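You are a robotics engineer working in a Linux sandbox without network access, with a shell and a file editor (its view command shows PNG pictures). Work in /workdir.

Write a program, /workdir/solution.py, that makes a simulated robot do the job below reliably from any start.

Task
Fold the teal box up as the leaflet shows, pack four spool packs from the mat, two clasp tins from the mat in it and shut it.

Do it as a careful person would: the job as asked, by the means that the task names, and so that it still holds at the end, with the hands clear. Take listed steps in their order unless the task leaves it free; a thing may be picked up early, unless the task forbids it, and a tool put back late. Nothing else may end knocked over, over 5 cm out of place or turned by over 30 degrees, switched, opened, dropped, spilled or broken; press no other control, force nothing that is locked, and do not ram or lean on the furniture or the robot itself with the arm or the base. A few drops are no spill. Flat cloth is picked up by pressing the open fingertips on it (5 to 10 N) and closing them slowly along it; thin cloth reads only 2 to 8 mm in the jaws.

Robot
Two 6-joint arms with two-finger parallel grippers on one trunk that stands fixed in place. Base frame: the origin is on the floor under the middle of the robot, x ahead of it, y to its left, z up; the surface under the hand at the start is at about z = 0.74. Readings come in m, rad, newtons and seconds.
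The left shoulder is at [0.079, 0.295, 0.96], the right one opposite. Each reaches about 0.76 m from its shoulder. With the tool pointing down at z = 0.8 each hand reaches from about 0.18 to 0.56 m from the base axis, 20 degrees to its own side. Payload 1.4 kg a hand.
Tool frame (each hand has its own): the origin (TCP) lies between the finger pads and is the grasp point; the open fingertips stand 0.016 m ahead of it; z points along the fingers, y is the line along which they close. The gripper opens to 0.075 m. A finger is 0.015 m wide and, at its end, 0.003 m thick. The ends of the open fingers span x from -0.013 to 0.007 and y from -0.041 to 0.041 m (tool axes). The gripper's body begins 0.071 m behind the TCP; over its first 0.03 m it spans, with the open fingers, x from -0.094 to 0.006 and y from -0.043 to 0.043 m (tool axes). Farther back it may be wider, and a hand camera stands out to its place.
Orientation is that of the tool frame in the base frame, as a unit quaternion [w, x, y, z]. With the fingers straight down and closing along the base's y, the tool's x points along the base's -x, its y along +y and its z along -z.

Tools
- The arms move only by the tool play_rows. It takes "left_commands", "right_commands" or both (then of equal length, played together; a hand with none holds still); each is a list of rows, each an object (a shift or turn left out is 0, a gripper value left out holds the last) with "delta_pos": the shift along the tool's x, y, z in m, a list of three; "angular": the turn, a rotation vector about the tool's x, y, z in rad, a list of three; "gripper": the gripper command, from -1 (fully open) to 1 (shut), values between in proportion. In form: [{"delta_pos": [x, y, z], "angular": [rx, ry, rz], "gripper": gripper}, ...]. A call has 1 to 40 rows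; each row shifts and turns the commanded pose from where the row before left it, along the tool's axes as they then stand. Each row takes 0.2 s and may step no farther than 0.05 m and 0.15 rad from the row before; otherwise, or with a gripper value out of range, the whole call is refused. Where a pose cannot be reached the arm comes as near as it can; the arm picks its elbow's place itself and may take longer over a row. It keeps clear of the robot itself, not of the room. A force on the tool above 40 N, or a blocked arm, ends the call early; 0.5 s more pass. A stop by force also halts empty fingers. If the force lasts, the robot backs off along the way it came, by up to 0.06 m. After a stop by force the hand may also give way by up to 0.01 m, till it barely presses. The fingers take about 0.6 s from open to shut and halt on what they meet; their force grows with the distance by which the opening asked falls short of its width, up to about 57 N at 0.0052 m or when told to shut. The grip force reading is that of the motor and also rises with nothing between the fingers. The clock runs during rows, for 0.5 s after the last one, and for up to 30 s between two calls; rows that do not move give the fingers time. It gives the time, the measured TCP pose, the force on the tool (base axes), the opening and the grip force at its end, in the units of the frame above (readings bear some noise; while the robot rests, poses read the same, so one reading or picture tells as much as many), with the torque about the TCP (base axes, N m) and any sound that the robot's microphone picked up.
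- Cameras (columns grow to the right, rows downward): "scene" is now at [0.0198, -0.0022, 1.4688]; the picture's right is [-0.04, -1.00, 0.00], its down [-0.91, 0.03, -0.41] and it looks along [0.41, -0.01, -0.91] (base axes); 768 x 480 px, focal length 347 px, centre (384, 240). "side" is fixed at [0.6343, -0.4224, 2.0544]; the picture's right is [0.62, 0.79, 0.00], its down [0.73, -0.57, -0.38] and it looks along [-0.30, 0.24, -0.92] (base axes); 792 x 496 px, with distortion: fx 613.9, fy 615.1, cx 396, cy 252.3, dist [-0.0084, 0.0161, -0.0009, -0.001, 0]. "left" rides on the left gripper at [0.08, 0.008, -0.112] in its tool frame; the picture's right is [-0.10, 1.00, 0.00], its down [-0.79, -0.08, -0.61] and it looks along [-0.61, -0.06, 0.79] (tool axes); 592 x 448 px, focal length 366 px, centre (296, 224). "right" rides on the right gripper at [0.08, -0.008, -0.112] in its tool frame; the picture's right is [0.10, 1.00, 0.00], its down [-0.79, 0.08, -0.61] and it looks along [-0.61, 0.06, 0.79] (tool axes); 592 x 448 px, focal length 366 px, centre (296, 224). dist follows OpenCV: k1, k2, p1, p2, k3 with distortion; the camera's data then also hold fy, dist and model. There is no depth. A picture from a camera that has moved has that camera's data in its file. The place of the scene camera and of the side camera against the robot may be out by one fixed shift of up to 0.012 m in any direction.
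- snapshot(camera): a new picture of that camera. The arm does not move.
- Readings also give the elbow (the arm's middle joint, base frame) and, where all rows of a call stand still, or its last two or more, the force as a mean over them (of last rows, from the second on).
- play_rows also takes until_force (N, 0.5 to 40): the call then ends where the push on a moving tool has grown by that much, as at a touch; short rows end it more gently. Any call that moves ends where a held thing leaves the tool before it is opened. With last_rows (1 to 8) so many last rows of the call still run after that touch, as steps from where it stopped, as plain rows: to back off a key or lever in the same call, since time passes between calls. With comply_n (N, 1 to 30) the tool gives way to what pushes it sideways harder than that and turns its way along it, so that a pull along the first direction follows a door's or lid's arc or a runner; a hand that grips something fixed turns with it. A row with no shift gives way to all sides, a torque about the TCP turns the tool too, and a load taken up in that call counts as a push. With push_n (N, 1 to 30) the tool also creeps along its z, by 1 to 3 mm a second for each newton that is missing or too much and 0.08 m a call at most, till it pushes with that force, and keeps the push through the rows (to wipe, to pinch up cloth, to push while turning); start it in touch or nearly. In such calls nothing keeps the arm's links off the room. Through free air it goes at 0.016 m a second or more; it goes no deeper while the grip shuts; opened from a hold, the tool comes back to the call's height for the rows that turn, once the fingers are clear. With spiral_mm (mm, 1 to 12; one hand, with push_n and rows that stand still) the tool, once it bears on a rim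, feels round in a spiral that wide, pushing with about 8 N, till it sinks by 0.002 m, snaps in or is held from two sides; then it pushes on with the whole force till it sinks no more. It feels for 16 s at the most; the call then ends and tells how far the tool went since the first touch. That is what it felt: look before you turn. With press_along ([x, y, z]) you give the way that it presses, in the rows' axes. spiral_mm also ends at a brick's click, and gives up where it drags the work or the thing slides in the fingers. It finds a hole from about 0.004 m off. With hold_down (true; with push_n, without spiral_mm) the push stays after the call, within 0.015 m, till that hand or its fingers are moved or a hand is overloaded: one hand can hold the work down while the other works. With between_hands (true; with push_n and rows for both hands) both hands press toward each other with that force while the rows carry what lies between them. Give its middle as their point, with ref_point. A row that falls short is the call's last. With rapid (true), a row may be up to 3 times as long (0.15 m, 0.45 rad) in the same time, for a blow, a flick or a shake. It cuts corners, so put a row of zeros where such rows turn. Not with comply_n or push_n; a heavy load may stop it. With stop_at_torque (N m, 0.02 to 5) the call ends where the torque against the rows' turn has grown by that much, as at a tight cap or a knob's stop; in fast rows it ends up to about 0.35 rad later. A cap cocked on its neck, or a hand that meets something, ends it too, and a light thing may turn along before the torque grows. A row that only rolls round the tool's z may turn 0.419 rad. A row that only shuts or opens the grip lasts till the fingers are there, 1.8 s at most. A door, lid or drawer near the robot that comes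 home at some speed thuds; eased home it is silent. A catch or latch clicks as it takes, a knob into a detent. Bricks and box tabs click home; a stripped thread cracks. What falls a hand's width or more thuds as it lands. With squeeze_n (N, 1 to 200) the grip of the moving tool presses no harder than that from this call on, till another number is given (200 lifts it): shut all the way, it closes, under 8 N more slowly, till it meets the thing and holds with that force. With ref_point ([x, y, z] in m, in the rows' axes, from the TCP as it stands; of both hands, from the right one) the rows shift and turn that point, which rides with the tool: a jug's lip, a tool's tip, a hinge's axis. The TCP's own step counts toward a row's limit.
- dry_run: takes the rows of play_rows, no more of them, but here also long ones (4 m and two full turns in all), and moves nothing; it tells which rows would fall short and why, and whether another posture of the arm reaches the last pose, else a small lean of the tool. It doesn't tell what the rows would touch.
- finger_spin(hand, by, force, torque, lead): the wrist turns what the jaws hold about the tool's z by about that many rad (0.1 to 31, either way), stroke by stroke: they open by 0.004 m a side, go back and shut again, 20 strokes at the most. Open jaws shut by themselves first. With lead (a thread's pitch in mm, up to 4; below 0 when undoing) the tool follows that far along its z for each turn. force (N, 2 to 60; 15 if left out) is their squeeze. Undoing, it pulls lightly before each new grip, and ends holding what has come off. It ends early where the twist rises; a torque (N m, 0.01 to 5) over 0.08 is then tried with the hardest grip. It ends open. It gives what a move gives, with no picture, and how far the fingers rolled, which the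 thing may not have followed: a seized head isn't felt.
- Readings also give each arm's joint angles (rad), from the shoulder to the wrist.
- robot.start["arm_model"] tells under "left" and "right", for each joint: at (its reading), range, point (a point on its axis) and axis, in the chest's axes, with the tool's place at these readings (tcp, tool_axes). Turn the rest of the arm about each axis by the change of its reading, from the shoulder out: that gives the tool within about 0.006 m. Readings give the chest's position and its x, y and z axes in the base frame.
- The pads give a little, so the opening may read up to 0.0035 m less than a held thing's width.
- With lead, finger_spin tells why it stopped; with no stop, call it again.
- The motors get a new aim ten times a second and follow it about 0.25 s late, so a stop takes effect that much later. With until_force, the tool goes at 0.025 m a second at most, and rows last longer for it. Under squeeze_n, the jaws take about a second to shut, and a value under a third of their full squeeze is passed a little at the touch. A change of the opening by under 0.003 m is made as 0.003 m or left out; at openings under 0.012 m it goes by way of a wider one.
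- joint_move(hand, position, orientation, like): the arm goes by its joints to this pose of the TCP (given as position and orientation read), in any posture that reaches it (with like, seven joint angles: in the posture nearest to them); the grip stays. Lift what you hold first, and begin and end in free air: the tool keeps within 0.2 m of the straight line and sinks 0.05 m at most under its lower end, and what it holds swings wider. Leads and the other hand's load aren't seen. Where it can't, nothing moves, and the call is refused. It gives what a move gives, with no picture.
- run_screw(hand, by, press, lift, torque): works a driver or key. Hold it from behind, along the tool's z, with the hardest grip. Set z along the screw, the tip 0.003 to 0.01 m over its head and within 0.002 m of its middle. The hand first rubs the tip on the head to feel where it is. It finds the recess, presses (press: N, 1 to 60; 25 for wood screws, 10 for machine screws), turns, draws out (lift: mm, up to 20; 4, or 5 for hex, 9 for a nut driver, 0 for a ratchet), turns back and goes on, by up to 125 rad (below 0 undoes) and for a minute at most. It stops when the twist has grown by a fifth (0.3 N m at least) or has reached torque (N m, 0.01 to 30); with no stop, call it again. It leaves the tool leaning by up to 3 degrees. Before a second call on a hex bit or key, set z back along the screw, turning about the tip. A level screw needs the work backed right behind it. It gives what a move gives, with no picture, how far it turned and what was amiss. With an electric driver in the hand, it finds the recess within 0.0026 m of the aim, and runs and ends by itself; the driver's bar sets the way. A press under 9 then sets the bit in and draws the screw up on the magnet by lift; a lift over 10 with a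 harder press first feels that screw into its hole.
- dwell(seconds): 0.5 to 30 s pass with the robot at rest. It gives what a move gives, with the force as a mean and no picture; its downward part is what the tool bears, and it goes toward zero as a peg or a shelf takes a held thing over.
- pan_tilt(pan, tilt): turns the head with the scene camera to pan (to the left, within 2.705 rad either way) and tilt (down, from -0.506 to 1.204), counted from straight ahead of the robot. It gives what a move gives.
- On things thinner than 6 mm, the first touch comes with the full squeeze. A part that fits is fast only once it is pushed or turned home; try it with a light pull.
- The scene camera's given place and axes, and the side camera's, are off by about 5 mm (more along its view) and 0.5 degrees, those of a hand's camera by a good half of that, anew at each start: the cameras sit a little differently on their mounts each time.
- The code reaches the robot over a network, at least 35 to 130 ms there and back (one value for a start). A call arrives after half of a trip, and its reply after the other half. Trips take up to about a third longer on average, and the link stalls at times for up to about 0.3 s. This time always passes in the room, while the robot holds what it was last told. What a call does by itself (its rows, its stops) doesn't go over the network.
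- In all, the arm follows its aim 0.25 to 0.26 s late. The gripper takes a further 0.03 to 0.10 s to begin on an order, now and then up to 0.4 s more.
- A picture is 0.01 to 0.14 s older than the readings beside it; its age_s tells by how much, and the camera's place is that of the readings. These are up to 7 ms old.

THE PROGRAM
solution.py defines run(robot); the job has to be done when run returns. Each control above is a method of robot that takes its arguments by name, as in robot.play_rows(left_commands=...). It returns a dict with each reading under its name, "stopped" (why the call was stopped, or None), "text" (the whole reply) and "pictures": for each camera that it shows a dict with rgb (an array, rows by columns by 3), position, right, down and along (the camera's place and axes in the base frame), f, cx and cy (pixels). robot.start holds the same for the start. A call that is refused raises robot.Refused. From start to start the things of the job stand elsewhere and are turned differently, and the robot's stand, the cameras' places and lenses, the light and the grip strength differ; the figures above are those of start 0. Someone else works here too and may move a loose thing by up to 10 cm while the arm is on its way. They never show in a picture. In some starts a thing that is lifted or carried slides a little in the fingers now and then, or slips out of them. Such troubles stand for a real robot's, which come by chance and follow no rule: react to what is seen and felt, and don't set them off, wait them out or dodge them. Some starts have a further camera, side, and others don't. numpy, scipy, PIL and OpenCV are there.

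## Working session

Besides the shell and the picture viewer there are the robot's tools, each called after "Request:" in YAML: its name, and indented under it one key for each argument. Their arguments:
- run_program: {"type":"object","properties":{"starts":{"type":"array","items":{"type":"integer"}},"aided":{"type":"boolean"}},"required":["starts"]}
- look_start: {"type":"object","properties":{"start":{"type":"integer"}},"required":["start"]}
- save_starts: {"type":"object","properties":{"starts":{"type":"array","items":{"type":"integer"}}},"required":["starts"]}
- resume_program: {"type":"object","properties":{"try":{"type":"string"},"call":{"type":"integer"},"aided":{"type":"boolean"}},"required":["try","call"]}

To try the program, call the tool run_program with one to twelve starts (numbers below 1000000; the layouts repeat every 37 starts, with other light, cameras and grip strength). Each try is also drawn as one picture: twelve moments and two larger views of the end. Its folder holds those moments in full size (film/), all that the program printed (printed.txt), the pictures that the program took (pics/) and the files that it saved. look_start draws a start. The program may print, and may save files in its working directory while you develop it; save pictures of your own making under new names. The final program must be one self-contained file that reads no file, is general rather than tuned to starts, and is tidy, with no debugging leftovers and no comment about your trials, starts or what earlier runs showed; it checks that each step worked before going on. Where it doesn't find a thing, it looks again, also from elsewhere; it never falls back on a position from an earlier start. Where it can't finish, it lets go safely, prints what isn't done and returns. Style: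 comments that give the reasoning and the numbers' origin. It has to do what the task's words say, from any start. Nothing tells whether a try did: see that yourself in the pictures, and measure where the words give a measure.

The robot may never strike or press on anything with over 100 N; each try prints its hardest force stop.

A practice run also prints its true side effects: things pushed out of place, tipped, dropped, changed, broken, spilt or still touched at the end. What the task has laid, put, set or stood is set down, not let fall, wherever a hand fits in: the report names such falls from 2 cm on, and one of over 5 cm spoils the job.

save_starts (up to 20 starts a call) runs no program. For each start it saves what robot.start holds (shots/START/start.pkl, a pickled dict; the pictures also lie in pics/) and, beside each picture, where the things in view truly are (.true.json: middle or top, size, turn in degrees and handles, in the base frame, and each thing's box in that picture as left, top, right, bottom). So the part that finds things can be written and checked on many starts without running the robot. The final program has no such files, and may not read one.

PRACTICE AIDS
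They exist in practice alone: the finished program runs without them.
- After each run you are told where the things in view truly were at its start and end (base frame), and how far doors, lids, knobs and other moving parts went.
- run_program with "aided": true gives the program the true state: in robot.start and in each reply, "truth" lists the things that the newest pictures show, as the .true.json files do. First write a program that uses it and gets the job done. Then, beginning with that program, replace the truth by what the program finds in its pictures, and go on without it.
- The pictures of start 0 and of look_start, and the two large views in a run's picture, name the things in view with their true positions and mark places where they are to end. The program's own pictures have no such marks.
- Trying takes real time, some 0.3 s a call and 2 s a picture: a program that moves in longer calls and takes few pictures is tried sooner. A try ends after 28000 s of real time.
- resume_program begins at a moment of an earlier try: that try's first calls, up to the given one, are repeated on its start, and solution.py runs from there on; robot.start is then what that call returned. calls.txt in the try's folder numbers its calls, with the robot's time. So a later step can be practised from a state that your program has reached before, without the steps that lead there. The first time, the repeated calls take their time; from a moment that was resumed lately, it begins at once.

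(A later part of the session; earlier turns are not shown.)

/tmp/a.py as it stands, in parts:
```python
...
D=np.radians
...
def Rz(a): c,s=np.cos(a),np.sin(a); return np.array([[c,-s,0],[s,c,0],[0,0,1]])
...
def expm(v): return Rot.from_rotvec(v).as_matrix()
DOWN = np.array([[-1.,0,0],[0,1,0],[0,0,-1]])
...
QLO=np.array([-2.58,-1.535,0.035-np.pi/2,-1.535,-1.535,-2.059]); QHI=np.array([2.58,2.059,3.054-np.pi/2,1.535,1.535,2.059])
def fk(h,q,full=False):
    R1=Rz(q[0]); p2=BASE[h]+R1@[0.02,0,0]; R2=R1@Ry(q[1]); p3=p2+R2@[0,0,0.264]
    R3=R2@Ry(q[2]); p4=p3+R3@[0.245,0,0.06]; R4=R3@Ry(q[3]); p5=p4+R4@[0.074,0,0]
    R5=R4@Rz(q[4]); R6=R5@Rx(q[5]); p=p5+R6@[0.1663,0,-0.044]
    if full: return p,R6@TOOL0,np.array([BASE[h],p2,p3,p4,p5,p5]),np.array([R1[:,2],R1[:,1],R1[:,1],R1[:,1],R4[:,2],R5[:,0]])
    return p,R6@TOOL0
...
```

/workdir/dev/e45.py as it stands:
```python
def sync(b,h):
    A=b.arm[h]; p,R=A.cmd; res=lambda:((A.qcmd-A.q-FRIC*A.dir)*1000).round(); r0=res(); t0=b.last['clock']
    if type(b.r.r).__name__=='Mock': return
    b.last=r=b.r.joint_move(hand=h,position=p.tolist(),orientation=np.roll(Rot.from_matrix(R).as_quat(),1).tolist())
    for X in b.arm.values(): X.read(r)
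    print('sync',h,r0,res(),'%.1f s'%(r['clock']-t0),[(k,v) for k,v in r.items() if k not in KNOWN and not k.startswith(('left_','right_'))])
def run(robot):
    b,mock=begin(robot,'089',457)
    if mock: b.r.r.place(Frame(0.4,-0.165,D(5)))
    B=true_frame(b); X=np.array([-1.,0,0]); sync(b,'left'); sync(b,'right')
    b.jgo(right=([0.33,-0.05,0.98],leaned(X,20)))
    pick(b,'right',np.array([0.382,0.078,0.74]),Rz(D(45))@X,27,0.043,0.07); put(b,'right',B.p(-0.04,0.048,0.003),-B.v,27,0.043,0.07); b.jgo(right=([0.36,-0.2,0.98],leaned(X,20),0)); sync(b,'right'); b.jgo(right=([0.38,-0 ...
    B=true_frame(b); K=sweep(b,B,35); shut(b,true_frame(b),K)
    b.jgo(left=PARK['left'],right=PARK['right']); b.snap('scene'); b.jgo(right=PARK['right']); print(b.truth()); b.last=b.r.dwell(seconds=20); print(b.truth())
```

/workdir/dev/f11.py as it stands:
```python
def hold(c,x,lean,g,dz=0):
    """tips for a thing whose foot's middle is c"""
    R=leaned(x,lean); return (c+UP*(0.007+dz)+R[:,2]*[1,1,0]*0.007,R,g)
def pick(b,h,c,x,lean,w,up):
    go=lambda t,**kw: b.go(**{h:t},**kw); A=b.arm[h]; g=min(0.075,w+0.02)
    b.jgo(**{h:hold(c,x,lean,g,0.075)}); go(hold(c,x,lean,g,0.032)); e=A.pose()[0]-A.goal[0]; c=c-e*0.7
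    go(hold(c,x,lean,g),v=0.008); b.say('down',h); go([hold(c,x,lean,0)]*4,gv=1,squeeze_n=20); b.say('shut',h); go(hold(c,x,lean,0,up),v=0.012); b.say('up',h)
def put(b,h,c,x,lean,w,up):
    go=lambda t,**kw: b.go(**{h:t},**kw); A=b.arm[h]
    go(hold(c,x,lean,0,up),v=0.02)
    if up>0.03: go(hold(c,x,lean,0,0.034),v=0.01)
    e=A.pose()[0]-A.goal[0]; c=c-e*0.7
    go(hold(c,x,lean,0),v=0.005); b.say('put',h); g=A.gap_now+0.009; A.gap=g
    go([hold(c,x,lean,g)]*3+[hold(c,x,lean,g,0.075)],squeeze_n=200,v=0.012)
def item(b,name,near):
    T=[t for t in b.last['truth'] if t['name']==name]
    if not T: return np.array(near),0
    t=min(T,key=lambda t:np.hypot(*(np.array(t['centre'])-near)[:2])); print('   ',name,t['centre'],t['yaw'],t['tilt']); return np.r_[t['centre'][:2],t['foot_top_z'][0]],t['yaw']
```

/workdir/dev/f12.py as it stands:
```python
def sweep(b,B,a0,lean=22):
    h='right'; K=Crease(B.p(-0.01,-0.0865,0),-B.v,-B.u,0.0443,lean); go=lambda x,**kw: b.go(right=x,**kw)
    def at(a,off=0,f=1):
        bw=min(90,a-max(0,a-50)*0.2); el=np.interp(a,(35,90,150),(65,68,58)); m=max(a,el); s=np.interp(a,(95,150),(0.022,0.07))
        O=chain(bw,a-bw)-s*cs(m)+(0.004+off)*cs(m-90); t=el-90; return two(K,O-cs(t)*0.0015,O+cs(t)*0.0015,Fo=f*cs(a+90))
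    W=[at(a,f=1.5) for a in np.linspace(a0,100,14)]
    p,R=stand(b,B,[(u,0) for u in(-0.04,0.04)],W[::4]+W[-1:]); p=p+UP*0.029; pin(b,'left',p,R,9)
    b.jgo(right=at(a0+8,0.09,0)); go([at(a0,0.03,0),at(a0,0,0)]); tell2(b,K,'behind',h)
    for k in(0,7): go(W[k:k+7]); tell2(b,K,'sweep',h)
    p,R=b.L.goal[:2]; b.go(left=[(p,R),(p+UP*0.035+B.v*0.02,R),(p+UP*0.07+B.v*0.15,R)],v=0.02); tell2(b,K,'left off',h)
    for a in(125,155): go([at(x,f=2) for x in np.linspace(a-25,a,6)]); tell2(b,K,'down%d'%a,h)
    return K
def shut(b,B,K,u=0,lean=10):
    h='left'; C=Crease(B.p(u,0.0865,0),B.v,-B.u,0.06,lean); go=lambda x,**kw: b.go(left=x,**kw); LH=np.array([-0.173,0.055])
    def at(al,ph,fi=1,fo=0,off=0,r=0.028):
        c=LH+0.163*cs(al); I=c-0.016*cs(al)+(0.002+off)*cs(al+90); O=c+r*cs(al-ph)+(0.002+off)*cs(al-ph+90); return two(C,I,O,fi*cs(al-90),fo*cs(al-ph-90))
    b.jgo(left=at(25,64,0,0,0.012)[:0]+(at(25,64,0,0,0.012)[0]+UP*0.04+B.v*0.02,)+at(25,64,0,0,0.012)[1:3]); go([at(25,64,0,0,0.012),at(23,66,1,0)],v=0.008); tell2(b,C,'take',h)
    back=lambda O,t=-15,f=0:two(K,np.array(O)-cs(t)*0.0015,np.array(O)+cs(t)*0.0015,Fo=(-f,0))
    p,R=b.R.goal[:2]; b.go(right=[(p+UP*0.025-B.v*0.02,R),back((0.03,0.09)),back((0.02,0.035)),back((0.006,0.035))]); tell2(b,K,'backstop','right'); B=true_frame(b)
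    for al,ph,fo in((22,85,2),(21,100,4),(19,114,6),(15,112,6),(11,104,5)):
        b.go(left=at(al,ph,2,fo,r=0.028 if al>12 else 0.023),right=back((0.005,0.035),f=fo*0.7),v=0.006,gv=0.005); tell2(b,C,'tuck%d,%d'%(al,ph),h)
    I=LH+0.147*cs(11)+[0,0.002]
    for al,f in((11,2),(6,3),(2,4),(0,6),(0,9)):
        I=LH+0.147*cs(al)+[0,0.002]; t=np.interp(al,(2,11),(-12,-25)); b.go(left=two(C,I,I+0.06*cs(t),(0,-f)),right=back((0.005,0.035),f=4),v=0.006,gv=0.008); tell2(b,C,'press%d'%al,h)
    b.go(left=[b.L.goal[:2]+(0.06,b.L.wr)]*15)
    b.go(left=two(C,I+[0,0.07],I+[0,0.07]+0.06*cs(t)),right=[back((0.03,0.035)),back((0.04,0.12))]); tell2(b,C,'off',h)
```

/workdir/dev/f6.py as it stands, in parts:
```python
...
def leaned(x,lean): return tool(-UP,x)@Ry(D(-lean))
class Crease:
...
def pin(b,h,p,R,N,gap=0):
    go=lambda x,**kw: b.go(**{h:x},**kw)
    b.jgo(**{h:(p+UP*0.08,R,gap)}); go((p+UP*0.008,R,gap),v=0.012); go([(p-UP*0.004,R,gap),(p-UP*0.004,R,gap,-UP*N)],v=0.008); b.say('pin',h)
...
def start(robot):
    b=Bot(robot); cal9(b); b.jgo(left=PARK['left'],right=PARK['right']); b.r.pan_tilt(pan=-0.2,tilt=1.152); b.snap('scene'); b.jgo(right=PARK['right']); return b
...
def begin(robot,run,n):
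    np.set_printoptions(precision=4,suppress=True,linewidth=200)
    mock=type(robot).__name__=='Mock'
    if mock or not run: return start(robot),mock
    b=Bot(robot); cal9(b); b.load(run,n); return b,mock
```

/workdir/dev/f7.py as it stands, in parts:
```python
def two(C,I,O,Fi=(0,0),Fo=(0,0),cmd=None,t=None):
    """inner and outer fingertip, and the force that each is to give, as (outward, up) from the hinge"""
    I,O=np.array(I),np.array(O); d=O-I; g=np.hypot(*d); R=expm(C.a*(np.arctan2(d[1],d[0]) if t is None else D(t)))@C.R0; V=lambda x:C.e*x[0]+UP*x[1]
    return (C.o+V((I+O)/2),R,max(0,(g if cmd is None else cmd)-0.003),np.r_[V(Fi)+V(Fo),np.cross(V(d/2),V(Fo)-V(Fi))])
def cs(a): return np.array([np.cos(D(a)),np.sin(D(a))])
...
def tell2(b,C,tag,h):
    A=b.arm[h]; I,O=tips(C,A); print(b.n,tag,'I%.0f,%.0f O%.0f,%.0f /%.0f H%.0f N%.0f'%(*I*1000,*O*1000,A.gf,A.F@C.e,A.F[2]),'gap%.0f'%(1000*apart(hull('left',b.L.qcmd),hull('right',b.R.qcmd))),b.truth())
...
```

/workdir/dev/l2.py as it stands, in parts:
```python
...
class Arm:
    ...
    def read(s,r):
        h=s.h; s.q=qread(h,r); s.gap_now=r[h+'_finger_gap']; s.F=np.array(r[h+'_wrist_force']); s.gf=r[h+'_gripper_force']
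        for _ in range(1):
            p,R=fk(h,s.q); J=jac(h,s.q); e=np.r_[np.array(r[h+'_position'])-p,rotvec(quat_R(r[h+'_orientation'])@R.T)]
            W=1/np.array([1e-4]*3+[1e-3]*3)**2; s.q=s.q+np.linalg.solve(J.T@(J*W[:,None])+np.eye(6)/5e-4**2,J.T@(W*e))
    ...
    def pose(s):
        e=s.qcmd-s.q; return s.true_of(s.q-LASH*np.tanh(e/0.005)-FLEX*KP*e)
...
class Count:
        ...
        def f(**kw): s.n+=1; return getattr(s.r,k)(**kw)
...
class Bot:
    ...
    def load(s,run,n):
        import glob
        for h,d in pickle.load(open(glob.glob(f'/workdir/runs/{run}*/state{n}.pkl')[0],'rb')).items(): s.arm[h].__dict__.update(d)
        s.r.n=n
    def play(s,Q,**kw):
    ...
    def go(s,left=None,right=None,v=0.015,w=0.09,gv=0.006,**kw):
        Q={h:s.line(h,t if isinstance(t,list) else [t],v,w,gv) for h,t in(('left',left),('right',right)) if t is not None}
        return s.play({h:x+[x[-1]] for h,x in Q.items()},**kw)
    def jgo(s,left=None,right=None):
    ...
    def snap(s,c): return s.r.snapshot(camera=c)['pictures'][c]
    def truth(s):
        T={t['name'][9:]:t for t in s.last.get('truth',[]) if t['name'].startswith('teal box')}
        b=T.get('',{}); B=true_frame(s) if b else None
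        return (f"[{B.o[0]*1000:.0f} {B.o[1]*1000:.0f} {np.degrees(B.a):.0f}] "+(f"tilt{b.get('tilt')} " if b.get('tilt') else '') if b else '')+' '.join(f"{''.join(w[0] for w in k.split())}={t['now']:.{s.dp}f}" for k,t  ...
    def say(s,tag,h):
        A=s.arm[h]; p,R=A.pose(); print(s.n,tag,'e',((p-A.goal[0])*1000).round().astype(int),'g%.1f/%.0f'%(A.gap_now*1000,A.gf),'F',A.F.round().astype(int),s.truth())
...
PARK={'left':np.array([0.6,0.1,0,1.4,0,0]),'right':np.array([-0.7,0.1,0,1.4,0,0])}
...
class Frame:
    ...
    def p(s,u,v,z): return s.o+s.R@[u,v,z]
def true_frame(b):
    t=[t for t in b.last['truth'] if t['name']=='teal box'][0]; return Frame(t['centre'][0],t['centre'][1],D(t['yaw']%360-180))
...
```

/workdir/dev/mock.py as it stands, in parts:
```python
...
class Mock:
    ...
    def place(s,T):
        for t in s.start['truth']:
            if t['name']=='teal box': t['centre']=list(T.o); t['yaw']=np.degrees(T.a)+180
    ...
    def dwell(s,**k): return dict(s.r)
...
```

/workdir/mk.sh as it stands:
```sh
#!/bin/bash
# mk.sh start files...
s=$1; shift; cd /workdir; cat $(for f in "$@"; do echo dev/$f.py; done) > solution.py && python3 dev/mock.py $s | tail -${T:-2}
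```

```bash
cd /workdir
python3 - <<'E'
s=open('dev/e45.py').read(); s=s[:s.index('def run')].replace("print('sync'","0 and print('sync'")
open('dev/f13.py','w').write(s+'''def get(b,h,name,c,x,lean,w,up):
    for k in range(3):
        b.jgo(**{h:hold(c,x,lean,0.075,0.075)}); sync(b,h); c1,yaw=item(b,name,c)
        if type(b.r.r).__name__=='Mock': c1=c
        elif w>0.05: x=min((Rz(D(yaw+a))@[1,0,0] for a in(90,270)),key=lambda y:-y@x)
        c=c1; pick(b,h,c,x,lean,w,up)
        if b.arm[h].gap_now>0.03 or type(b.r.r).__name__=='Mock': return
''')
s=open('dev/f11.py').read().replace("b.say('down',h); ","").replace("b.say('shut',h); ","").replace("; b.say('up',h)","").replace("b.say('put',h); ","").replace("print('   ',name,t['centre'],t['yaw'],t['tilt']); ","")
open('dev/f11.py','w').write(s)
E
cat > dev/e44.py <<'E'
def run(robot):
    b,mock=begin(robot,'088',334)
    if mock: b.r.r.place(Frame(0.399,-0.160,D(5)))
    B=true_frame(b); X=np.array([-1.,0,0]); S=np.array([0.37,0.02,ZT])
    for name,c,yaw,lean,w,slot in(('spool pack',(0.368,0.173),-96,10,0.058,(0.04,-0.05)),('spool pack',(0.371,0.267),-87,10,0.058,(-0.04,-0.05)),('spool pack',(0.456,0.171),-85,10,0.058,(0.04,-0.002)),('spool pack',(0.459,0.265),-93,10,0.058,(-0.04,-0.002)),('clasp tin',(0.544,0.169),-90,20,0.043,(0.04,0.046)),('clasp tin',(0.547,0.263),-90,20,0.043,(-0.04,0.046))):
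        get(b,'left',name,np.r_[c,0.745],Rz(D(yaw+90))@X,lean,w,0.05); x=X; l=27 if w<0.05 else 0
        put(b,'left',S,x,lean,w,0.05); b.jgo(left=([0.33,0.25,0.86],DOWN))
        get(b,'right',name,S,x,l,w,0.07); B=true_frame(b); put(b,'right',B.p(*slot,0.003),-B.v,l,w,0.07); c,_=item(b,name,B.p(*slot,0)); print(b.n,'slot',(B.R.T@(c-B.o)*1000).round(),b.truth()[:14])
        b.jgo(right=([0.33,-0.2,0.92],DOWN))
    b.jgo(right=([0.36,-0.2,0.98],leaned(X,20),0)); sync(b,'right'); sync(b,'left'); b.jgo(right=([0.38,-0.48,0.98],leaned(X,20),0)); print(b.n,'packed')
    B=true_frame(b); K=sweep(b,B,35); shut(b,true_frame(b),K)
    b.jgo(left=PARK['left'],right=PARK['right']); b.snap('scene'); b.jgo(right=PARK['right']); print(b.truth()); b.last=b.r.dwell(seconds=20); print(b.truth())
E
T=2 ./mk.sh 9 k0 l2 f6 f7 f8 f9 f10 f11 f12 f13 e44
```

```text
[399 -160 5] 
calls 163
```

Request:
resume_program:
  try: "088_start9"
  call: 334
  aided: true

```text
start 9: the program ran to its end; ended at 1321 s after 184 calls; force stops 0; side effects: none; picture: runs/092_start9/film.png
truly, at the start (base frame, m): teal box middle [0.397, -0.143, 0.741], turned -173.0 degrees; spool pack middle [0.456, 0.171, 0.759], turned -85.0 degrees; teal box inside top [0.397, -0.145, 0.743], turned -173.0 degrees; spool pack middle [0.368, 0.173, 0.759], turned -96.0 degrees; spool pack middle [0.371, 0.267, 0.759], turned -87.0 degrees; spool pack middle [0.459, 0.265, 0.759], turned -93.0 degrees; clasp tin middle [0.544, 0.169, 0.756], turned -91.0 degrees; clasp tin middle [0.547, 0.263, 0.756], turned -91.0 degrees; teal box right front ear middle [0.262, -0.046, 0.741], turned to -0.0 degrees (shut 90.0, open 0.0); teal box wall top middle [0.38, -0.001, 0.741],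 turned to -0.0 degrees (shut 90.0, open 0.0); teal box front wall middle [0.384, -0.03, 0.741], turned to -0.0 degrees (shut 90.0, open 0.0); teal box inner wall middle [0.377, 0.028, 0.741], turned to -0.0 degrees (shut 90.0, open 0.0); teal box right side middle [0.275, -0.157, 0.741], turned to 0.0 degrees (shut 90.0, open 0.0); mat middle [0.457, 0.218, 0.742], turned -91.0 degrees; teal box right back ear middle [0.288, -0.269, 0.741], turned to 0.0 degrees (shut 90.0, open 0.0); teal box left front ear middle [0.506, -0.017, 0.741], turned to -0.0 degrees (shut 90.0, open 0.0)
truly, at the end (base frame, m): teal box middle [0.384, 0.021, 0.741], turned 179.0 degrees; spool pack middle [0.421, -0.036, 0.757], turned -2.0 degrees; teal box inside top [0.384, 0.019, 0.743], turned 179.0 degrees; spool pack middle [0.341, -0.031, 0.757], turned -2.0 degrees; spool pack middle [0.427, 0.016, 0.757], turned -2.0 degrees; spool pack middle [0.346, 0.023, 0.757], turned -2.0 degrees; clasp tin middle [0.428, 0.065, 0.754], turned -4.0 degrees; clasp tin middle [0.345, 0.067, 0.754], turned -4.0 degrees; teal box lid flap middle [0.378, -0.224, 0.904], turned to 62.3 degrees (shut 90.0, open 0.0); teal box right lid wing middle [0.288, -0.154, 0.847], turned to 91.9 degrees (shut 90.0, open 0.0); teal box lid middle [0.379, -0.168, 0.829], turned to -0.1 degrees (shut 90.0, open 0.0); mat middle [0.457, 0.218, 0.742], turned -91.0 degrees; teal box wall top middle [0.386, 0.105, 0.795], turned to 81.9 degrees (shut 90.0, open 0.0); teal box left lid wing middle [0.473, -0.159, 0.847], turned to 87.2 degrees (shut 90.0, open 0.0); teal box front wall middle [0.386, 0.108, 0.768], turned to 89.5 degrees (shut 90.0, open 0.0); teal box inner wall middle [0.386, 0.101, 0.769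], turned to 97.3 degrees (shut 90.0, open 0.0)
truly, parts that move: teal box right front ear turns from 90 (shut) to 0 (open) degrees: -0 at the start, -0 to -0 on the way, -0 at the end; teal box wall top turns from 90 (shut) to 0 (open) degrees: -0 at the start, -0 to 81.9 on the way, 81.9 at the end; teal box front wall turns from 90 (shut) to 0 (open) degrees: -0 at the start, -0 to 89.5 on the way, 89.5 at the end; teal box inner wall turns from 90 (shut) to 0 (open) degrees: -0 at the start, -0 to 97.3 on the way, 97.3 at the end; teal box right side turns from 90 (shut) to 0 (open) degrees: 0 at the start, 0 to 88.8 on the way, 88.8 at the end; teal box right back ear turns from 90 (shut) to 0 (open) degrees: 0 at the start, 0 to 90 on the way, 89.4 at the end; teal box left front ear turns from 90 (shut) to 0 (open) degrees: -0 at the start, -0 to -0 on the way, -0 at the end; teal box lid flap turns from 90 (shut) to 0 (open) degrees: 60.6 at the start, 60.5 to 67.4 on the way, 62.3 at the end
357 slot [ 37. -54.   3.] [399 -160 5] b
381 slot [-42. -53.   3.] [399 -160 5] b
405 slot [37. -2.  3.] [399 -160 5] b
429 slot [-43.  -4.   3.] [399 -160 5] b
453 slot [40. 45.  3.] [399 -160 5] b
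484 slot [-41.  43.   3.] [399 -160 5] b
489 packed
stand 0.057 (-0.04, 0, 40, 0)
492 pin e [-6 -8  8] g0.0/40 F [-1  3 16] [399 -160 5] bw=35 fw=90 iw=97 ls=90 lf=61 rbe=90 rs=89 wt=82
494 behind I168,102 O171,101 /41 H7 N-1 gap254 [399 -160 5] fw=90 iw=97 lf=61 rbe=90 rlw=92 rs=89 wt=82
495 sweep I79,175 O81,173 /41 H4 N2 gap164 [399 -160 5] fw=90 iw=97 l=3 lf=61 rbe=90 rlw=92 rs=89 wt=82
496 sweep I-25,190 O-22,188 /41 H4 N2 gap75 [399 -160 5] fw=90 iw=97 l=11 lf=61 rbe=90 rlw=92 rs=89 wt=82
497 left off I-25,189 O-22,188 /40 H4 N2 gap203 [399 -160 5] bw=90 fw=90 iw=97 llw=87 l=10 lf=61 rlw=92 wt=82
498 down125 I-68,148 O-65,146 /40 H1 N4 gap170 [398 -106 -3] fw=90 iw=97 llw=87 l=7 lf=60 rlw=92 rs=89 wt=82
499 down155 I-83,91 O-80,89 /41 H3 N3 gap160 [402 -64 -6] bw=79 fw=90 iw=97 l=4 rbe=90 rlw=92 rs=89 wt=82
501 take I-33,108 O4,96 /0 H-4 N-0 gap177 [402 -64 -6] bw=79 fw=90 iw=97 lbe=89 l=4 rbe=90 rlw=92 wt=82
502 backstop I6,36 O9,35 /41 H3 N-1 gap250 [386 11 -1] fw=90 iw=97 lbe=89 llw=87 ls=90 lf=67 wt=82
503 tuck22,85 I-34,93 O-3,74 /0 H-5 N-1 gap251 [386 12 -1] fw=90 iw=97 lbe=89 ls=90 lf=67 rs=89 wt=82
504 tuck21,100 I-43,102 O-19,78 /0 H-1 N3 gap234 [385 16 -1] bw=40 fw=90 iw=97 lbe=89 ls=90 lf=67 wt=82
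505 tuck19,114 I-46,108 O-31,82 /0 H1 N3 gap221 [384 21 -1] bw=41 iw=97 lbe=89 ls=90 lf=67 rbe=89 wt=82
506 tuck15,112 I-42,99 O-28,72 /0 H-1 N6 gap223 [384 21 -1] bw=41 iw=97 lbe=89 ls=90 lf=67 rbe=89 wt=82
507 tuck11,104 I-39,82 O-23,60 /0 H-0 N-5 gap223 [384 21 -1] bw=41 fw=90 iw=97 lbe=89 ls=90 lf=67 wt=82
508 press11 I-22,71 O33,48 /0 H4 N0 gap255 [384 21 -1] fw=90 iw=97 lbe=89 ls=90 lf=67 rs=89 wt=82
509 press6 I-18,61 O40,45 /0 H4 N0 gap239 [384 21 -1] fw=90 iw=97 lbe=89 ls=90 lf=67 rs=89 wt=82
510 press2 I-16,48 O43,39 /0 H5 N1 gap225 [384 21 -1] fw=90 iw=97 lbe=89 ls=90 lf=67 rs=89 wt=82
511 press0 I-10,32 O49,24 /0 H-0 N4 gap227 [384 21 -1] fw=90 iw=97 lbe=89 ls=90 lf=67 rs=89 wt=82
512 press0 I-9,29 O50,22 /0 H1 N6 gap227 [384 21 -1] fw=90 iw=97 lbe=89 ls=90 lf=66 rs=89 wt=82
514 off I-20,121 O39,111 /0 H0 N-4 gap271 [384 21 -1] fw=90 iw=97 lbe=89 llw=87 ls=90 lf=62 wt=82
[384 21 -1] fw=90 iw=97 llw=87 lf=62 rlw=92 wt=82
[384 21 -1] fw=90 iw=97 llw=87 lf=62 rlw=92 wt=82
```

```bash
cd /workdir
python3 - <<'E'
s=open('dev/f12.py').read()
a=s.index("    W=[at(a,f=1.5)"); e=s.index("    return K")
s=s[:a]+'''    W=[at(a,f=1.5) for a in np.linspace(a0,100,14)]
    p=B.p(-0.04,0.006,0.032); R=expm(-B.u*D(-40))@leaned(-B.u,10); R=R if R[:,2]@B.v<0 else expm(B.u*D(-40))@leaned(-B.u,10); pin(b,'left',p,R,9)
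    b.jgo(right=at(a0+8,0.09,0)); go([at(a0,0.03,0),at(a0,0,0)]); tell2(b,K,'behind',h)
    for k in(0,7): go(W[k:k+7]); tell2(b,K,'sweep',h)
    for a in(115,130): go([at(x,f=2.5) for x in np.linspace(a-15,a,4)]); tell2(b,K,'down%d'%a,h)
    p,R=b.L.goal[:2]; b.go(left=[(p,R),(p+UP*0.035+B.v*0.045,R),(p+UP*0.06+B.v*0.15,R)],v=0.02); tell2(b,K,'left off',h)
    for a in(143,155): go([at(x,f=2.5) for x in np.linspace(a-12,a,4)]); tell2(b,K,'down%d'%a,h)
'''+s[e:]
s=s.replace("np.interp(a,(95,150),(0.022,0.07))","np.interp(a,(100,155),(0.022,0.06))")
open('dev/f12.py','w').write(s)
E
cat > dev/e46.py <<'E'
def run(robot):
    b,mock=begin(robot,'092',489); X=np.array([-1.,0,0])
    if mock: b.r.r.place(Frame(0.399,-0.160,D(5))); b.jgo(right=([0.38,-0.48,0.98],leaned(X,20),0))
    B=true_frame(b); K=sweep(b,B,35); shut(b,true_frame(b),K)
    b.jgo(left=PARK['left'],right=PARK['right']); b.snap('scene'); b.jgo(right=PARK['right']); print(b.truth()); b.last=b.r.dwell(seconds=20); print(b.truth())
E
T=26 ./mk.sh 9 k0 l2 f6 f7 f8 f9 f10 f11 f12 f13 e46 | head -12
```

```text
8 pin e [-2 -1  0] g0.0/0 F [0 1 0] [399 -160 5] 
10 behind I169,105 O172,104 /0 H0 N0 gap262 [399 -160 5] 
11 sweep I87,175 O89,174 /0 H0 N0 gap211 [399 -160 5] 
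12 sweep I-23,195 O-20,194 /0 H0 N0 gap106 [399 -160 5] 
13 down115 I-54,176 O-51,174 /0 H0 N0 gap81 [399 -160 5] 
14 down130 I-77,150 O-74,149 /0 H0 N0 gap69 [399 -160 5] 
15 left off I-77,150 O-74,149 /0 H0 N0 gap181 [399 -160 5] 
16 down143 I-89,126 O-86,124 /0 H0 N0 gap163 [399 -160 5] 
17 down155 I-94,103 O-92,101 /0 H0 N0 gap156 [399 -160 5] 
19 take I-38,115 O-1,101 /0 H1 N0 gap61 [399 -160 5] 
20 backstop I4,36 O7,35 /0 H0 N0 gap148 [399 -160 5] 
21 tuck22,85 I-37,112 O-7,92 /0 H1 N0 gap161 [399 -160 5] 
```

Request:
resume_program:
  try: "092_start9"
  call: 489
  aided: true

```text
start 9: the program ran to its end; ended at 1322 s after 31 calls; force stops 0; side effects: none; picture: runs/093_start9/film.png
truly, at the start (base frame, m): teal box middle [0.397, -0.143, 0.741], turned -173.0 degrees; spool pack middle [0.456, 0.171, 0.759], turned -85.0 degrees; teal box inside top [0.397, -0.145, 0.743], turned -173.0 degrees; spool pack middle [0.368, 0.173, 0.759], turned -96.0 degrees; spool pack middle [0.371, 0.267, 0.759], turned -87.0 degrees; spool pack middle [0.459, 0.265, 0.759], turned -93.0 degrees; clasp tin middle [0.544, 0.169, 0.756], turned -91.0 degrees; clasp tin middle [0.547, 0.263, 0.756], turned -91.0 degrees; teal box right front ear middle [0.262, -0.046, 0.741], turned to -0.0 degrees (shut 90.0, open 0.0); teal box wall top middle [0.38, -0.001, 0.741], turned to -0.0 degrees (shut 90.0, open 0.0); teal box front wall middle [0.384, -0.03, 0.741], turned to -0.0 degrees (shut 90.0, open 0.0); teal box inner wall middle [0.377, 0.028, 0.741], turned to -0.0 degrees (shut 90.0, open 0.0); teal box right side middle [0.275, -0.157, 0.741], turned to 0.0 degrees (shut 90.0, open 0.0); mat middle [0.457, 0.218, 0.742],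 turned -91.0 degrees; teal box right back ear middle [0.288, -0.269, 0.741], turned to 0.0 degrees (shut 90.0, open 0.0); teal box left front ear middle [0.506, -0.017, 0.741], turned to -0.0 degrees (shut 90.0, open 0.0)
truly, at the end (base frame, m): teal box middle [0.405, -0.153, 0.741], turned 180.0 degrees; spool pack middle [0.445, -0.211, 0.757], turned 0.0 degrees; teal box inside top [0.405, -0.155, 0.743], turned 180.0 degrees; spool pack middle [0.364, -0.206, 0.757], turned 0.0 degrees; spool pack middle [0.442, -0.156, 0.757], turned -1.0 degrees; spool pack middle [0.359, -0.15, 0.757], turned -5.0 degrees; clasp tin middle [0.444, -0.105, 0.754], turned -2.0 degrees; clasp tin middle [0.363, -0.106, 0.754], turned -1.0 degrees; teal box right lid wing middle [0.314, -0.239, 0.862], turned to 91.9 degrees (shut 90.0, open 0.0); teal box lid flap middle [0.405, -0.229, 0.956], turned to 41.6 degrees (shut 90.0, open 0.0); teal box lid middle [0.405, -0.261, 0.862], turned to 51.3 degrees (shut 90.0, open 0.0); teal box right back ear middle [0.337, -0.237, 0.768], turned to 88.5 degrees (shut 90.0, open 0.0); teal box back wall middle [0.405, -0.258, 0.762], turned to 48.8 degrees (shut 90.0, open 0.0); teal box left lid wing middle [0.498, -0.24, 0.862], turned to 87.7 degrees (shut 90.0, open 0.0); mat middle [0.457, 0.218, 0.742], turned -91.0 degrees; teal box left back ear middle [0.472, -0.237, 0.768], turned to 89.2 degrees (shut 90.0, open 0.0)
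truly, parts that move: teal box right front ear turns from 90 (shut) to 0 (open) degrees: -0 at the start, -0 to -0 on the way, -0 at the end; teal box wall top turns from 90 (shut) to 0 (open) degrees: -0 at the start, -0 to 83.1 on the way, 83.1 at the end; teal box front wall turns from 90 (shut) to 0 (open) degrees: -0 at the start, -0 to 90.5 on the way, 89.5 at the end; teal box inner wall turns from 90 (shut) to 0 (open) degrees: -0 at the start, -0 to 97.3 on the way, 96 at the end; teal box right side turns from 90 (shut) to 0 (open) degrees: 0 at the start, 0 to 88.8 on the way, 88.8 at the end; teal box right back ear turns from 90 (shut) to 0 (open) degrees: 0 at the start, 0 to 90 on the way, 88.5 at the end; teal box left front ear turns from 90 (shut) to 0 (open) degrees: -0 at the start, -0 to -0 on the way, -0 at the end; teal box lid flap turns from 90 (shut) to 0 (open) degrees: 60.6 at the start, 21.7 to 76.6 on the way, 41.6 at the end
492 pin e [-5 -4  5] g0.0/40 F [-1  3 14] [400 -161 5] bw=35 fw=90 iw=97 ls=90 lf=61 rbe=90 rs=89 wt=82
494 behind I167,102 O170,101 /41 H7 N-0 gap300 [400 -162 5] fw=90 iw=97 lf=61 rbe=90 rlw=92 rs=89 wt=82
495 sweep I78,175 O81,174 /41 H4 N1 gap216 [400 -162 5] fw=90 iw=97 l=3 lf=61 rbe=90 rlw=92 rs=89 wt=82
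496 sweep I-24,192 O-22,191 /41 H4 N1 gap122 [400 -162 5] fw=90 iw=97 l=10 lf=61 rbe=90 rlw=92 rs=89 wt=82
497 down115 I-63,173 O-60,172 /41 H2 N4 gap77 [400 -162 5] fw=90 iw=97 l=29 lf=61 rbe=90 rlw=92 rs=89 wt=82
498 down130 I-84,148 O-81,146 /41 H2 N4 gap56 [400 -162 5] fw=90 iw=97 l=43 lf=61 rbe=90 rlw=92 rs=89 wt=82
499 left off I-84,147 O-82,146 /42 H1 N4 gap172 [400 -162 5] fw=90 iw=97 llw=87 l=43 lf=61 rlw=92 rs=89 wt=82
500 down143 I-94,122 O-91,120 /41 H2 N5 gap158 [400 -162 5] fw=90 iw=97 llw=88 l=56 lf=61 rlw=92 rs=89 wt=82
501 down155 I-97,98 O-95,97 /41 H1 N5 gap156 [400 -162 4] bw=90 fw=90 iw=97 l=68 lf=61 rlw=92 rs=89 wt=82
503 take I-31,100 O7,88 /0 H-10 N-1 gap69 [400 -162 4] bw=90 fw=90 iw=97 l=73 lf=61 rlw=92 rs=89 wt=82
504 backstop I4,35 O7,34 /40 H1 N-2 gap152 [400 -162 4] bw=90 fw=90 iw=97 lbe=90 l=73 lf=61 rbe=90 wt=82
505 tuck22,85 I-27,88 O5,70 /0 H-7 N-2 gap157 [399 -162 5] bw=90 fw=90 iw=97 lbe=90 l=78 lf=62 rbe=90 wt=82
506 tuck21,100 I-25,86 O0,64 /1 H-4 N-2 gap143 [399 -162 5] bw=90 fw=90 iw=97 lbe=90 l=79 lf=72 rbe=90 wt=82
507 tuck19,114 I-25,94 O-8,69 /2 H6 N4 gap127 [403 -166 3] bw=89 fw=90 iw=97 lbe=90 l=78 lf=76 rbe=90 wt=82
508 tuck15,112 I-25,97 O-10,70 /1 H6 N6 gap128 [404 -167 2] bw=88 fw=90 iw=96 lbe=90 l=79 lf=77 rbe=90 wt=83
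509 tuck11,104 I-31,95 O-15,73 /0 H7 N-0 gap127 [407 -171 0] bw=87 fw=90 iw=96 lbe=89 l=79 lf=76 rbe=90 wt=83
510 press11 I-25,81 O30,56 /0 H7 N2 gap158 [405 -154 0] bw=90 fw=90 iw=96 lbe=90 l=80 lf=62 rbe=90 wt=83
511 press6 I-24,70 O33,52 /0 H9 N4 gap138 [405 -154 0] bw=90 fw=90 iw=96 lbe=90 l=84 lf=51 rbe=90 wt=83
512 press2 I-24,65 O35,53 /1 H10 N4 gap119 [405 -154 0] bw=90 fw=90 iw=96 lbe=90 l=86 lf=37 rbe=90 wt=83
513 press0 I-24,62 O35,50 /0 H-4 N14 gap119 [405 -154 0] bw=90 fw=90 iw=96 lbe=90 l=87 lf=22 rbe=90 wt=83
514 press0 I-24,62 O34,50 /0 H-1 N16 gap121 [405 -154 0] bw=90 fw=90 iw=96 lbe=90 l=87 lf=22 rbe=90 wt=83
516 off I-23,123 O35,112 /0 H-0 N-3 gap167 [405 -153 0] bw=85 fw=90 iw=96 l=71 lf=40 rbe=89 rlw=92 wt=83
[405 -153 0] bw=49 lbe=89 llw=88 l=51 lf=42 rbe=88 rlw=92
[405 -153 0] bw=49 lbe=89 llw=88 l=51 lf=42 rbe=88 rlw=92
```

```bash
cd /workdir
cat dev/k0.py dev/l2.py > /tmp/a.py; cat >> /tmp/a.py <<'E'
np.set_printoptions(precision=3,suppress=True,linewidth=200)
import glob
for n in (490,492,499,502,503,505,506,507,508,509):
    d=pickle.load(open(f'/workdir/runs/093_start9/state{n}.pkl','rb'))['left']; f=lambda x:(x*1000).round().astype(int)
    print(n,d['qdes'].round(2),'q-qdes',f(d['q']-d['qdes']),'cmd-q',f(d['qcmd']-d['q']),d['dir'].round(1))
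E
python3 /tmp/a.py
```

```text
490 [-0.86  0.67  0.03  0.18 -0.21 -0.98] q-qdes [-6 -6 -4  7 -9  2] cmd-q [ -5  29 -17 -31 -14 -17] [-1.  1. -1. -1. -1. -1.]
492 [-0.86  0.85  0.1  -0.07 -0.21 -0.98] q-qdes [ -7  -9  15  -6 -16  -7] cmd-q [ -5  91  46 114  55  20] [-1.  1.  1. -1. -1. -1.]
499 [-0.6   0.39  0.6  -0.04 -0.36 -0.77] q-qdes [ 7  5 12 -2 -9  1] cmd-q [  5 -28  10  26 -14  14] [ 1. -1.  1.  1. -1.  1.]
502 [-0.78  0.79 -0.59  1.07  0.   -0.77] q-qdes [-5 -3 -8  2  3 13] cmd-q [ -6  25 -14  22  20  -3] [-1.   1.  -1.   1.   1.   0.6]
503 [-0.79  0.79 -0.35  0.75 -0.06 -0.79] q-qdes [ 4 17 15 11  1 -1] cmd-q [  9 -33  12 -20 -14  -2] [ 1.  -1.   1.  -1.  -1.  -0.5]
505 [-0.73  0.68 -0.01  0.34 -0.23 -0.82] q-qdes [ 0 29 17 24 11 -1] cmd-q [  7 -35  13 -35 -23 -12] [ 1. -1.  1. -1. -1. -1.]
506 [-0.69  0.65  0.2  -0.   -0.38 -0.87] q-qdes [ 0 23 14 41 10  5] cmd-q [ -1 -33   9 -75 -36 -23] [ 1. -1.  1. -1. -1. -1.]
507 [-0.64  0.7   0.37 -0.42 -0.52 -0.98] q-qdes [ 7 -1  9 46 -1 12] cmd-q [ -16   26    2 -105  -35  -37] [ 1.  1.  1. -1. -1. -1.]
508 [-0.63  0.74  0.4  -0.53 -0.55 -1.  ] q-qdes [ 11 -11  13  10 -32   1] cmd-q [-20  35  -3 -68  -3 -26] [ 1.  1.  1. -1. -1. -1.]
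509 [-0.65  0.71  0.33 -0.3  -0.47 -0.92] q-qdes [  6  -7   0 -28 -29  -9] cmd-q [-35 -11 -28  22  39  16] [-1. -1. -1.  1.  1.  1.]
```

```bash
cd /workdir; python3 - <<'E'
s=open('dev/f12.py').read()
s=s[:s.index('def shut')]+'''def shut(b,B,K,u=0,lean=15):
    h='left'; A=b.L; C=Crease(B.p(u,0.0865,0),B.v,-B.u,0.06,lean); LH=np.array([-0.173,0.055]); dp=np.zeros(3)
    def at(al,ph,fi=1,fo=0,off=0,r=0.028):
        c=LH+0.163*cs(al); I=c-0.016*cs(al)+(0.002+off)*cs(al+90); O=c+r*cs(al-ph)+(0.002+off)*cs(al-ph+90); return two(C,I,O,fi*cs(al-90),fo*cs(al-ph-90))
    def go(t,tag,k=0.8,**kw):
        nonlocal dp
        b.go(left=(t[0]+dp,)+t[1:],**kw); e=t[0]-A.pose()[0]; dp=np.clip(dp+k*e,-0.025,0.025); tell2(b,C,tag+' e%s'%(e*1000).round().astype(int),h)
    t=at(32,68,0,0,0.012); b.jgo(left=(t[0]+UP*0.03+B.v*0.03,)+t[1:3]); go(t,'near',v=0.008); go(at(31,70,0.7,0),'take',v=0.008)
    back=lambda O,t=-15,f=0:two(K,np.array(O)-cs(t)*0.0015,np.array(O)+cs(t)*0.0015,Fo=(-f,0))
    p,R=b.R.goal[:2]; b.go(right=[(p+UP*0.025-B.v*0.02,R),back((0.03,0.09)),back((0.02,0.035)),back((0.006,0.035))]); tell2(b,K,'backstop','right'); B=true_frame(b)
    for al,ph,fo in((30,85,1.5),(29,100,3),(27,115,5),(22,116,5),(17,112,5),(13,108,5),(10,103,4)):
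        go(at(al,ph,1,fo,r=0.028 if al>14 else 0.022),'tuck%d,%d'%(al,ph),right=back((0.005,0.035),f=fo*0.7),v=0.006,gv=0.005)
    for al,f in((10,2),(6,3),(2,4),(0,6),(0,9)):
        I=LH+0.147*cs(al)+[0,0.002]; t=np.interp(al,(2,10),(-12,-25)); go(two(C,I,I+0.06*cs(t),(0,-f)),'press%d'%al,k=0.5,right=back((0.005,0.035),f=3),v=0.006,gv=0.008)
    b.go(left=[b.L.goal[:2]+(0.06,b.L.wr)]*15)
    b.go(left=two(C,I+[0,0.07],I+[0,0.07]+0.06*cs(t)),right=[back((0.03,0.035)),back((0.04,0.12))]); tell2(b,C,'off',h)
'''
open('dev/f12.py','w').write(s)
E
cat > dev/e46.py <<'E'
def run(robot):
    b,mock=begin(robot,'093',500); X=np.array([-1.,0,0])
    if mock: b.r.r.place(Frame(0.399,-0.160,D(5))); b.jgo(right=([0.38,-0.48,0.98],leaned(X,20),0)); sweep(b,true_frame(b),35)
    B=true_frame(b); K=Crease(B.p(-0.01,-0.0865,0),-B.v,-B.u,0.0443,22); shut(b,B,K)
    b.jgo(left=PARK['left'],right=PARK['right']); b.snap('scene'); b.jgo(right=PARK['right']); print(b.truth()); b.last=b.r.dwell(seconds=20); print(b.truth())
E
T=21 ./mk.sh 9 k0 l2 f6 f7 f8 f9 f10 f11 f12 f13 e46 | head -12
```

```text
16 down143 I-89,126 O-86,124 /0 H0 N0 gap163 [399 -160 5] 
17 down155 I-94,103 O-92,101 /0 H0 N0 gap156 [399 -160 5] 
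19 near e[1 1 0] I-57,145 O-5,136 /0 H1 N0 gap57 [399 -160 5] 
20 take e[-2 -1 -1] I-47,133 O-9,123 /0 H1 N0 gap59 [399 -160 5] 
21 backstop I4,36 O7,35 /0 H0 N0 gap121 [399 -160 5] 
22 tuck30,85 e[0 0 0] I-46,130 O-14,115 /0 H1 N0 gap143 [399 -160 5] 
23 tuck29,100 e[0 0 0] I-45,128 O-19,108 /0 H1 N0 gap145 [399 -160 5] 
24 tuck27,115 e[0 0 1] I-43,123 O-25,101 /0 H1 N0 gap149 [399 -160 5] 
25 tuck22,116 e[0 0 0] I-37,112 O-22,88 /0 H1 N0 gap155 [399 -160 5] 
26 tuck17,112 e[0 0 0] I-33,100 O-18,75 /0 H1 N0 gap155 [399 -160 5] 
27 tuck13,108 e[2 2 0] I-32,90 O-16,70 /0 H1 N0 gap155 [399 -160 5] 
28 tuck10,103 e[-2 -1  0] I-27,82 O-10,61 /0 H1 N0 gap158 [399 -160 5] 
```

Request:
resume_program:
  try: "093_start9"
  call: 500
  aided: true

```text
start 9: the program ran to its end; ended at 1326 s after 22 calls; force stops 0; side effects: none; picture: runs/094_start9/film.png
truly, at the start (base frame, m): teal box middle [0.397, -0.143, 0.741], turned -173.0 degrees; spool pack middle [0.456, 0.171, 0.759], turned -85.0 degrees; teal box inside top [0.397, -0.145, 0.743], turned -173.0 degrees; spool pack middle [0.368, 0.173, 0.759], turned -96.0 degrees; spool pack middle [0.371, 0.267, 0.759], turned -87.0 degrees; spool pack middle [0.459, 0.265, 0.759], turned -93.0 degrees; clasp tin middle [0.544, 0.169, 0.756], turned -91.0 degrees; clasp tin middle [0.547, 0.263, 0.756], turned -91.0 degrees; teal box right front ear middle [0.262, -0.046, 0.741], turned to -0.0 degrees (shut 90.0, open 0.0); teal box wall top middle [0.38, -0.001, 0.741], turned to -0.0 degrees (shut 90.0, open 0.0); teal box front wall middle [0.384, -0.03, 0.741], turned to -0.0 degrees (shut 90.0, open 0.0); teal box inner wall middle [0.377, 0.028, 0.741], turned to -0.0 degrees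 (shut 90.0, open 0.0); teal box right side middle [0.275, -0.157, 0.741], turned to 0.0 degrees (shut 90.0, open 0.0); mat middle [0.457, 0.218, 0.742], turned -91.0 degrees; teal box right back ear middle [0.288, -0.269, 0.741], turned to 0.0 degrees (shut 90.0, open 0.0); teal box left front ear middle [0.506, -0.017, 0.741], turned to -0.0 degrees (shut 90.0, open 0.0)
truly, at the end (base frame, m): teal box middle [0.397, -0.126, 0.741], turned -178.0 degrees; spool pack middle [0.438, -0.182, 0.757], turned 3.0 degrees; teal box inside top [0.397, -0.128, 0.743], turned -178.0 degrees; spool pack middle [0.358, -0.181, 0.757], turned 3.0 degrees; spool pack middle [0.433, -0.128, 0.757], turned 2.0 degrees; spool pack middle [0.351, -0.126, 0.757], turned -2.0 degrees; clasp tin middle [0.433, -0.076, 0.754], turned 1.0 degrees; clasp tin middle [0.353, -0.081, 0.754], turned 2.0 degrees; teal box right lid wing middle [0.309, -0.231, 0.865], turned to 91.5 degrees (shut 90.0, open 0.0); teal box lid flap middle [0.4, -0.227, 0.951], turned to 67.5 degrees (shut 90.0, open 0.0); teal box lid middle [0.401, -0.249, 0.862], turned to 43.9 degrees (shut 90.0, open 0.0); teal box right back ear middle [0.332, -0.213, 0.769], turned to 88.6 degrees (shut 90.0, open 0.0); teal box left lid wing middle [0.493, -0.225, 0.865], turned to 87.7 degrees (shut 90.0, open 0.0); teal box back wall middle [0.4, -0.231, 0.761], turned to 46.6 degrees (shut 90.0, open 0.0); mat middle [0.457, 0.218, 0.742], turned -91.0 degrees; teal box left back ear middle [0.467, -0.208, 0.768], turned to 89.2 degrees (shut 90.0, open 0.0)
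truly, parts that move: teal box right front ear turns from 90 (shut) to 0 (open) degrees: -0 at the start, -0 to -0 on the way, -0 at the end; teal box wall top turns from 90 (shut) to 0 (open) degrees: -0 at the start, -0 to 83 on the way, 83 at the end; teal box front wall turns from 90 (shut) to 0 (open) degrees: -0 at the start, -0 to 89.5 on the way, 89.5 at the end; teal box inner wall turns from 90 (shut) to 0 (open) degrees: -0 at the start, -0 to 97.3 on the way, 96.1 at the end; teal box right side turns from 90 (shut) to 0 (open) degrees: 0 at the start, 0 to 88.8 on the way, 88.8 at the end; teal box right back ear turns from 90 (shut) to 0 (open) degrees: 0 at the start, 0 to 90 on the way, 88.6 at the end; teal box left front ear turns from 90 (shut) to 0 (open) degrees: -0 at the start, -0 to -0 on the way, -0 at the end; teal box lid flap turns from 90 (shut) to 0 (open) degrees: 60.6 at the start, 60.6 to 121.7 on the way, 67.5 at the end
502 near e[-2  2 -4] I-58,149 O-6,140 /0 H13 N-3 gap46 [400 -162 4] fw=90 iw=97 llw=88 l=56 lf=61 rlw=92 rs=89 wt=82
503 take e[ 6 -7 14] I-41,118 O-3,110 /0 H-12 N1 gap57 [399 -162 5] fw=90 iw=97 llw=88 l=66 lf=62 rlw=92 rs=89 wt=82
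504 backstop I4,35 O7,34 /41 H3 N-2 gap124 [399 -162 5] bw=90 fw=90 iw=97 lbe=90 l=66 lf=62 rbe=90 wt=82
505 tuck30,85 e[ 6 -6 11] I-40,119 O-7,105 /1 H-8 N0 gap134 [399 -162 5] bw=89 fw=90 iw=97 lbe=90 l=67 lf=74 rbe=90 wt=82
506 tuck29,100 e[1 0 2] I-47,126 O-19,107 /1 H-6 N-0 gap120 [399 -162 5] bw=86 fw=90 iw=97 lbe=89 l=66 lf=96 rbe=90 wt=82
507 tuck27,115 e[ -6  14 -18] I-56,142 O-39,120 /0 H-3 N0 gap113 [402 -161 3] bw=85 fw=90 iw=97 lbe=89 l=61 lf=122 rbe=90 wt=82
508 tuck22,116 e[ -5   7 -19] I-44,131 O-30,107 /1 H-0 N4 gap134 [402 -161 3] bw=86 fw=90 iw=97 lbe=89 l=65 lf=116 rbe=90 wt=82
509 tuck17,112 e[-3  1 -4] I-33,103 O-19,79 /1 H0 N5 gap137 [402 -161 3] bw=86 fw=90 iw=97 lbe=89 l=76 lf=107 rbe=89 wt=82
510 tuck13,108 e[-3  0  6] I-30,84 O-15,64 /2 H4 N-4 gap130 [402 -161 2] bw=87 fw=90 iw=97 lbe=89 l=83 lf=104 rbe=89 wt=82
511 tuck10,103 e[ 1 -1  4] I-26,78 O-11,57 /1 H-2 N-3 gap139 [402 -161 2] bw=87 fw=90 iw=97 lbe=89 l=86 lf=94 rbe=89 wt=82
512 press10 e[-1  9 -9] I-37,94 O16,65 /2 H5 N4 gap164 [401 -148 1] bw=86 fw=90 iw=97 lbe=89 l=78 lf=90 rbe=89 wt=82
513 press6 e[ -1  12 -17] I-37,93 O17,68 /2 H7 N9 gap148 [401 -148 1] bw=86 fw=90 iw=97 lbe=89 l=78 lf=90 rbe=89 wt=82
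514 press2 e[ -3  17 -24] I-42,91 O14,69 /1 H9 N14 gap131 [401 -148 1] bw=86 fw=90 iw=97 lbe=89 l=78 lf=90 rbe=89 wt=82
515 press0 e[ -5  20 -29] I-44,91 O11,68 /2 H-1 N20 gap152 [402 -148 1] bw=86 fw=90 iw=96 lbe=89 l=78 lf=90 rbe=89 wt=83
516 press0 e[ -4  19 -28] I-43,91 O12,66 /2 H-0 N18 gap149 [402 -148 1] bw=86 fw=90 iw=96 lbe=89 l=78 lf=90 rbe=89 wt=83
518 off I-27,136 O32,123 /0 H10 N-1 gap158 [396 -127 2] bw=83 fw=90 iw=96 llw=88 l=63 lf=68 rlw=92 wt=83
[397 -126 2] bw=47 lbe=89 llw=88 l=44 lf=68 rbe=89 rlw=92
[397 -126 2] bw=47 lbe=89 llw=88 l=44 lf=68 rbe=89 rlw=92
```

```bash
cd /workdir
cat > dev/e47.py <<'E'
def run(robot):
    global FRIC,LASH
    FRIC=FRIC*0; LASH=LASH*0; b=Bot(robot); mock=type(robot).__name__=='Mock'; rg=np.random.default_rng(int(abs(robot.start['left_position'][0])*1e4)); log=[]
    def ok(h,q):
        p,R=fk(h,q); s=1 if h=='left' else -1; cam=p+R@[0.08,0,-0.112]
        return (q>QLO+0.1).all() and (q<QHI-0.1).all() and q[2]>-0.8 and 0.88<p[2]<1.0 and cam[2]>0.89 and 0.25<p[0]<0.5 and p[1]*s>0.2 and R[2,2]<-0.6 and abs(q[0])<1.0
    def move(T,n,tag):
        Q={h:[(b.arm[h].qdes+(T[h]-b.arm[h].qdes)*min(1,i/n),0.075) for i in range(1,n+2)] for h in T}; q0={h:b.arm[h].q.copy() for h in T}; c0={h:b.arm[h].qdes.copy() for h in T}
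        b.play(Q)
        for h in T: A=b.arm[h]; log.append((tag,h,c0[h],q0[h],A.qcmd.copy(),A.q.copy(),A.F.copy(),n))
    def pick(h,sc):
        A=b.arm[h]
        for k in range(20000):
            q=A.qdes+rg.normal(size=6)*sc
            if ok(h,q) and (k>5000 or sc<0.1 or all(fk(h,A.qdes+(q-A.qdes)*t)[0][2]>0.87 for t in(0.3,0.5,0.7))): return q
        return A.qdes
    def probe(tag):
        T={h:A.qdes.copy() for h,A in b.arm.items()}
        for s in(1,-1):
            move({h:q+s*0.07*np.array([1,-1,1,1,1,1]) for h,q in T.items()},3,'x'); move(T,3,tag)
    b.jgo(left=np.array([0.2,0.2,0.2,1.1,0,0]),right=np.array([-0.2,0.2,0.2,1.1,0,0]))
    for k in range(54):
        sc=(0.5,0.06,0.06)[k%3]; T={h:pick(h,sc) for h in b.arm}; n=max(2,int(max(np.abs(T[h]-b.arm[h].qdes).max() for h in T)/0.045)+1); move(T,n,'m')
        if k%6==5 and k<24: sync(b,'left'); sync(b,'right')
        if k==53: probe('before'); sync(b,'left'); sync(b,'right'); probe('after')
    pickle.dump(log,open('log.pkl','wb'))
    import os,glob
    for f in glob.glob('state*.pkl'): os.remove(f)
E
T=1 ./mk.sh 9 k0 l2 f13 e47
```

```text
calls 63
```

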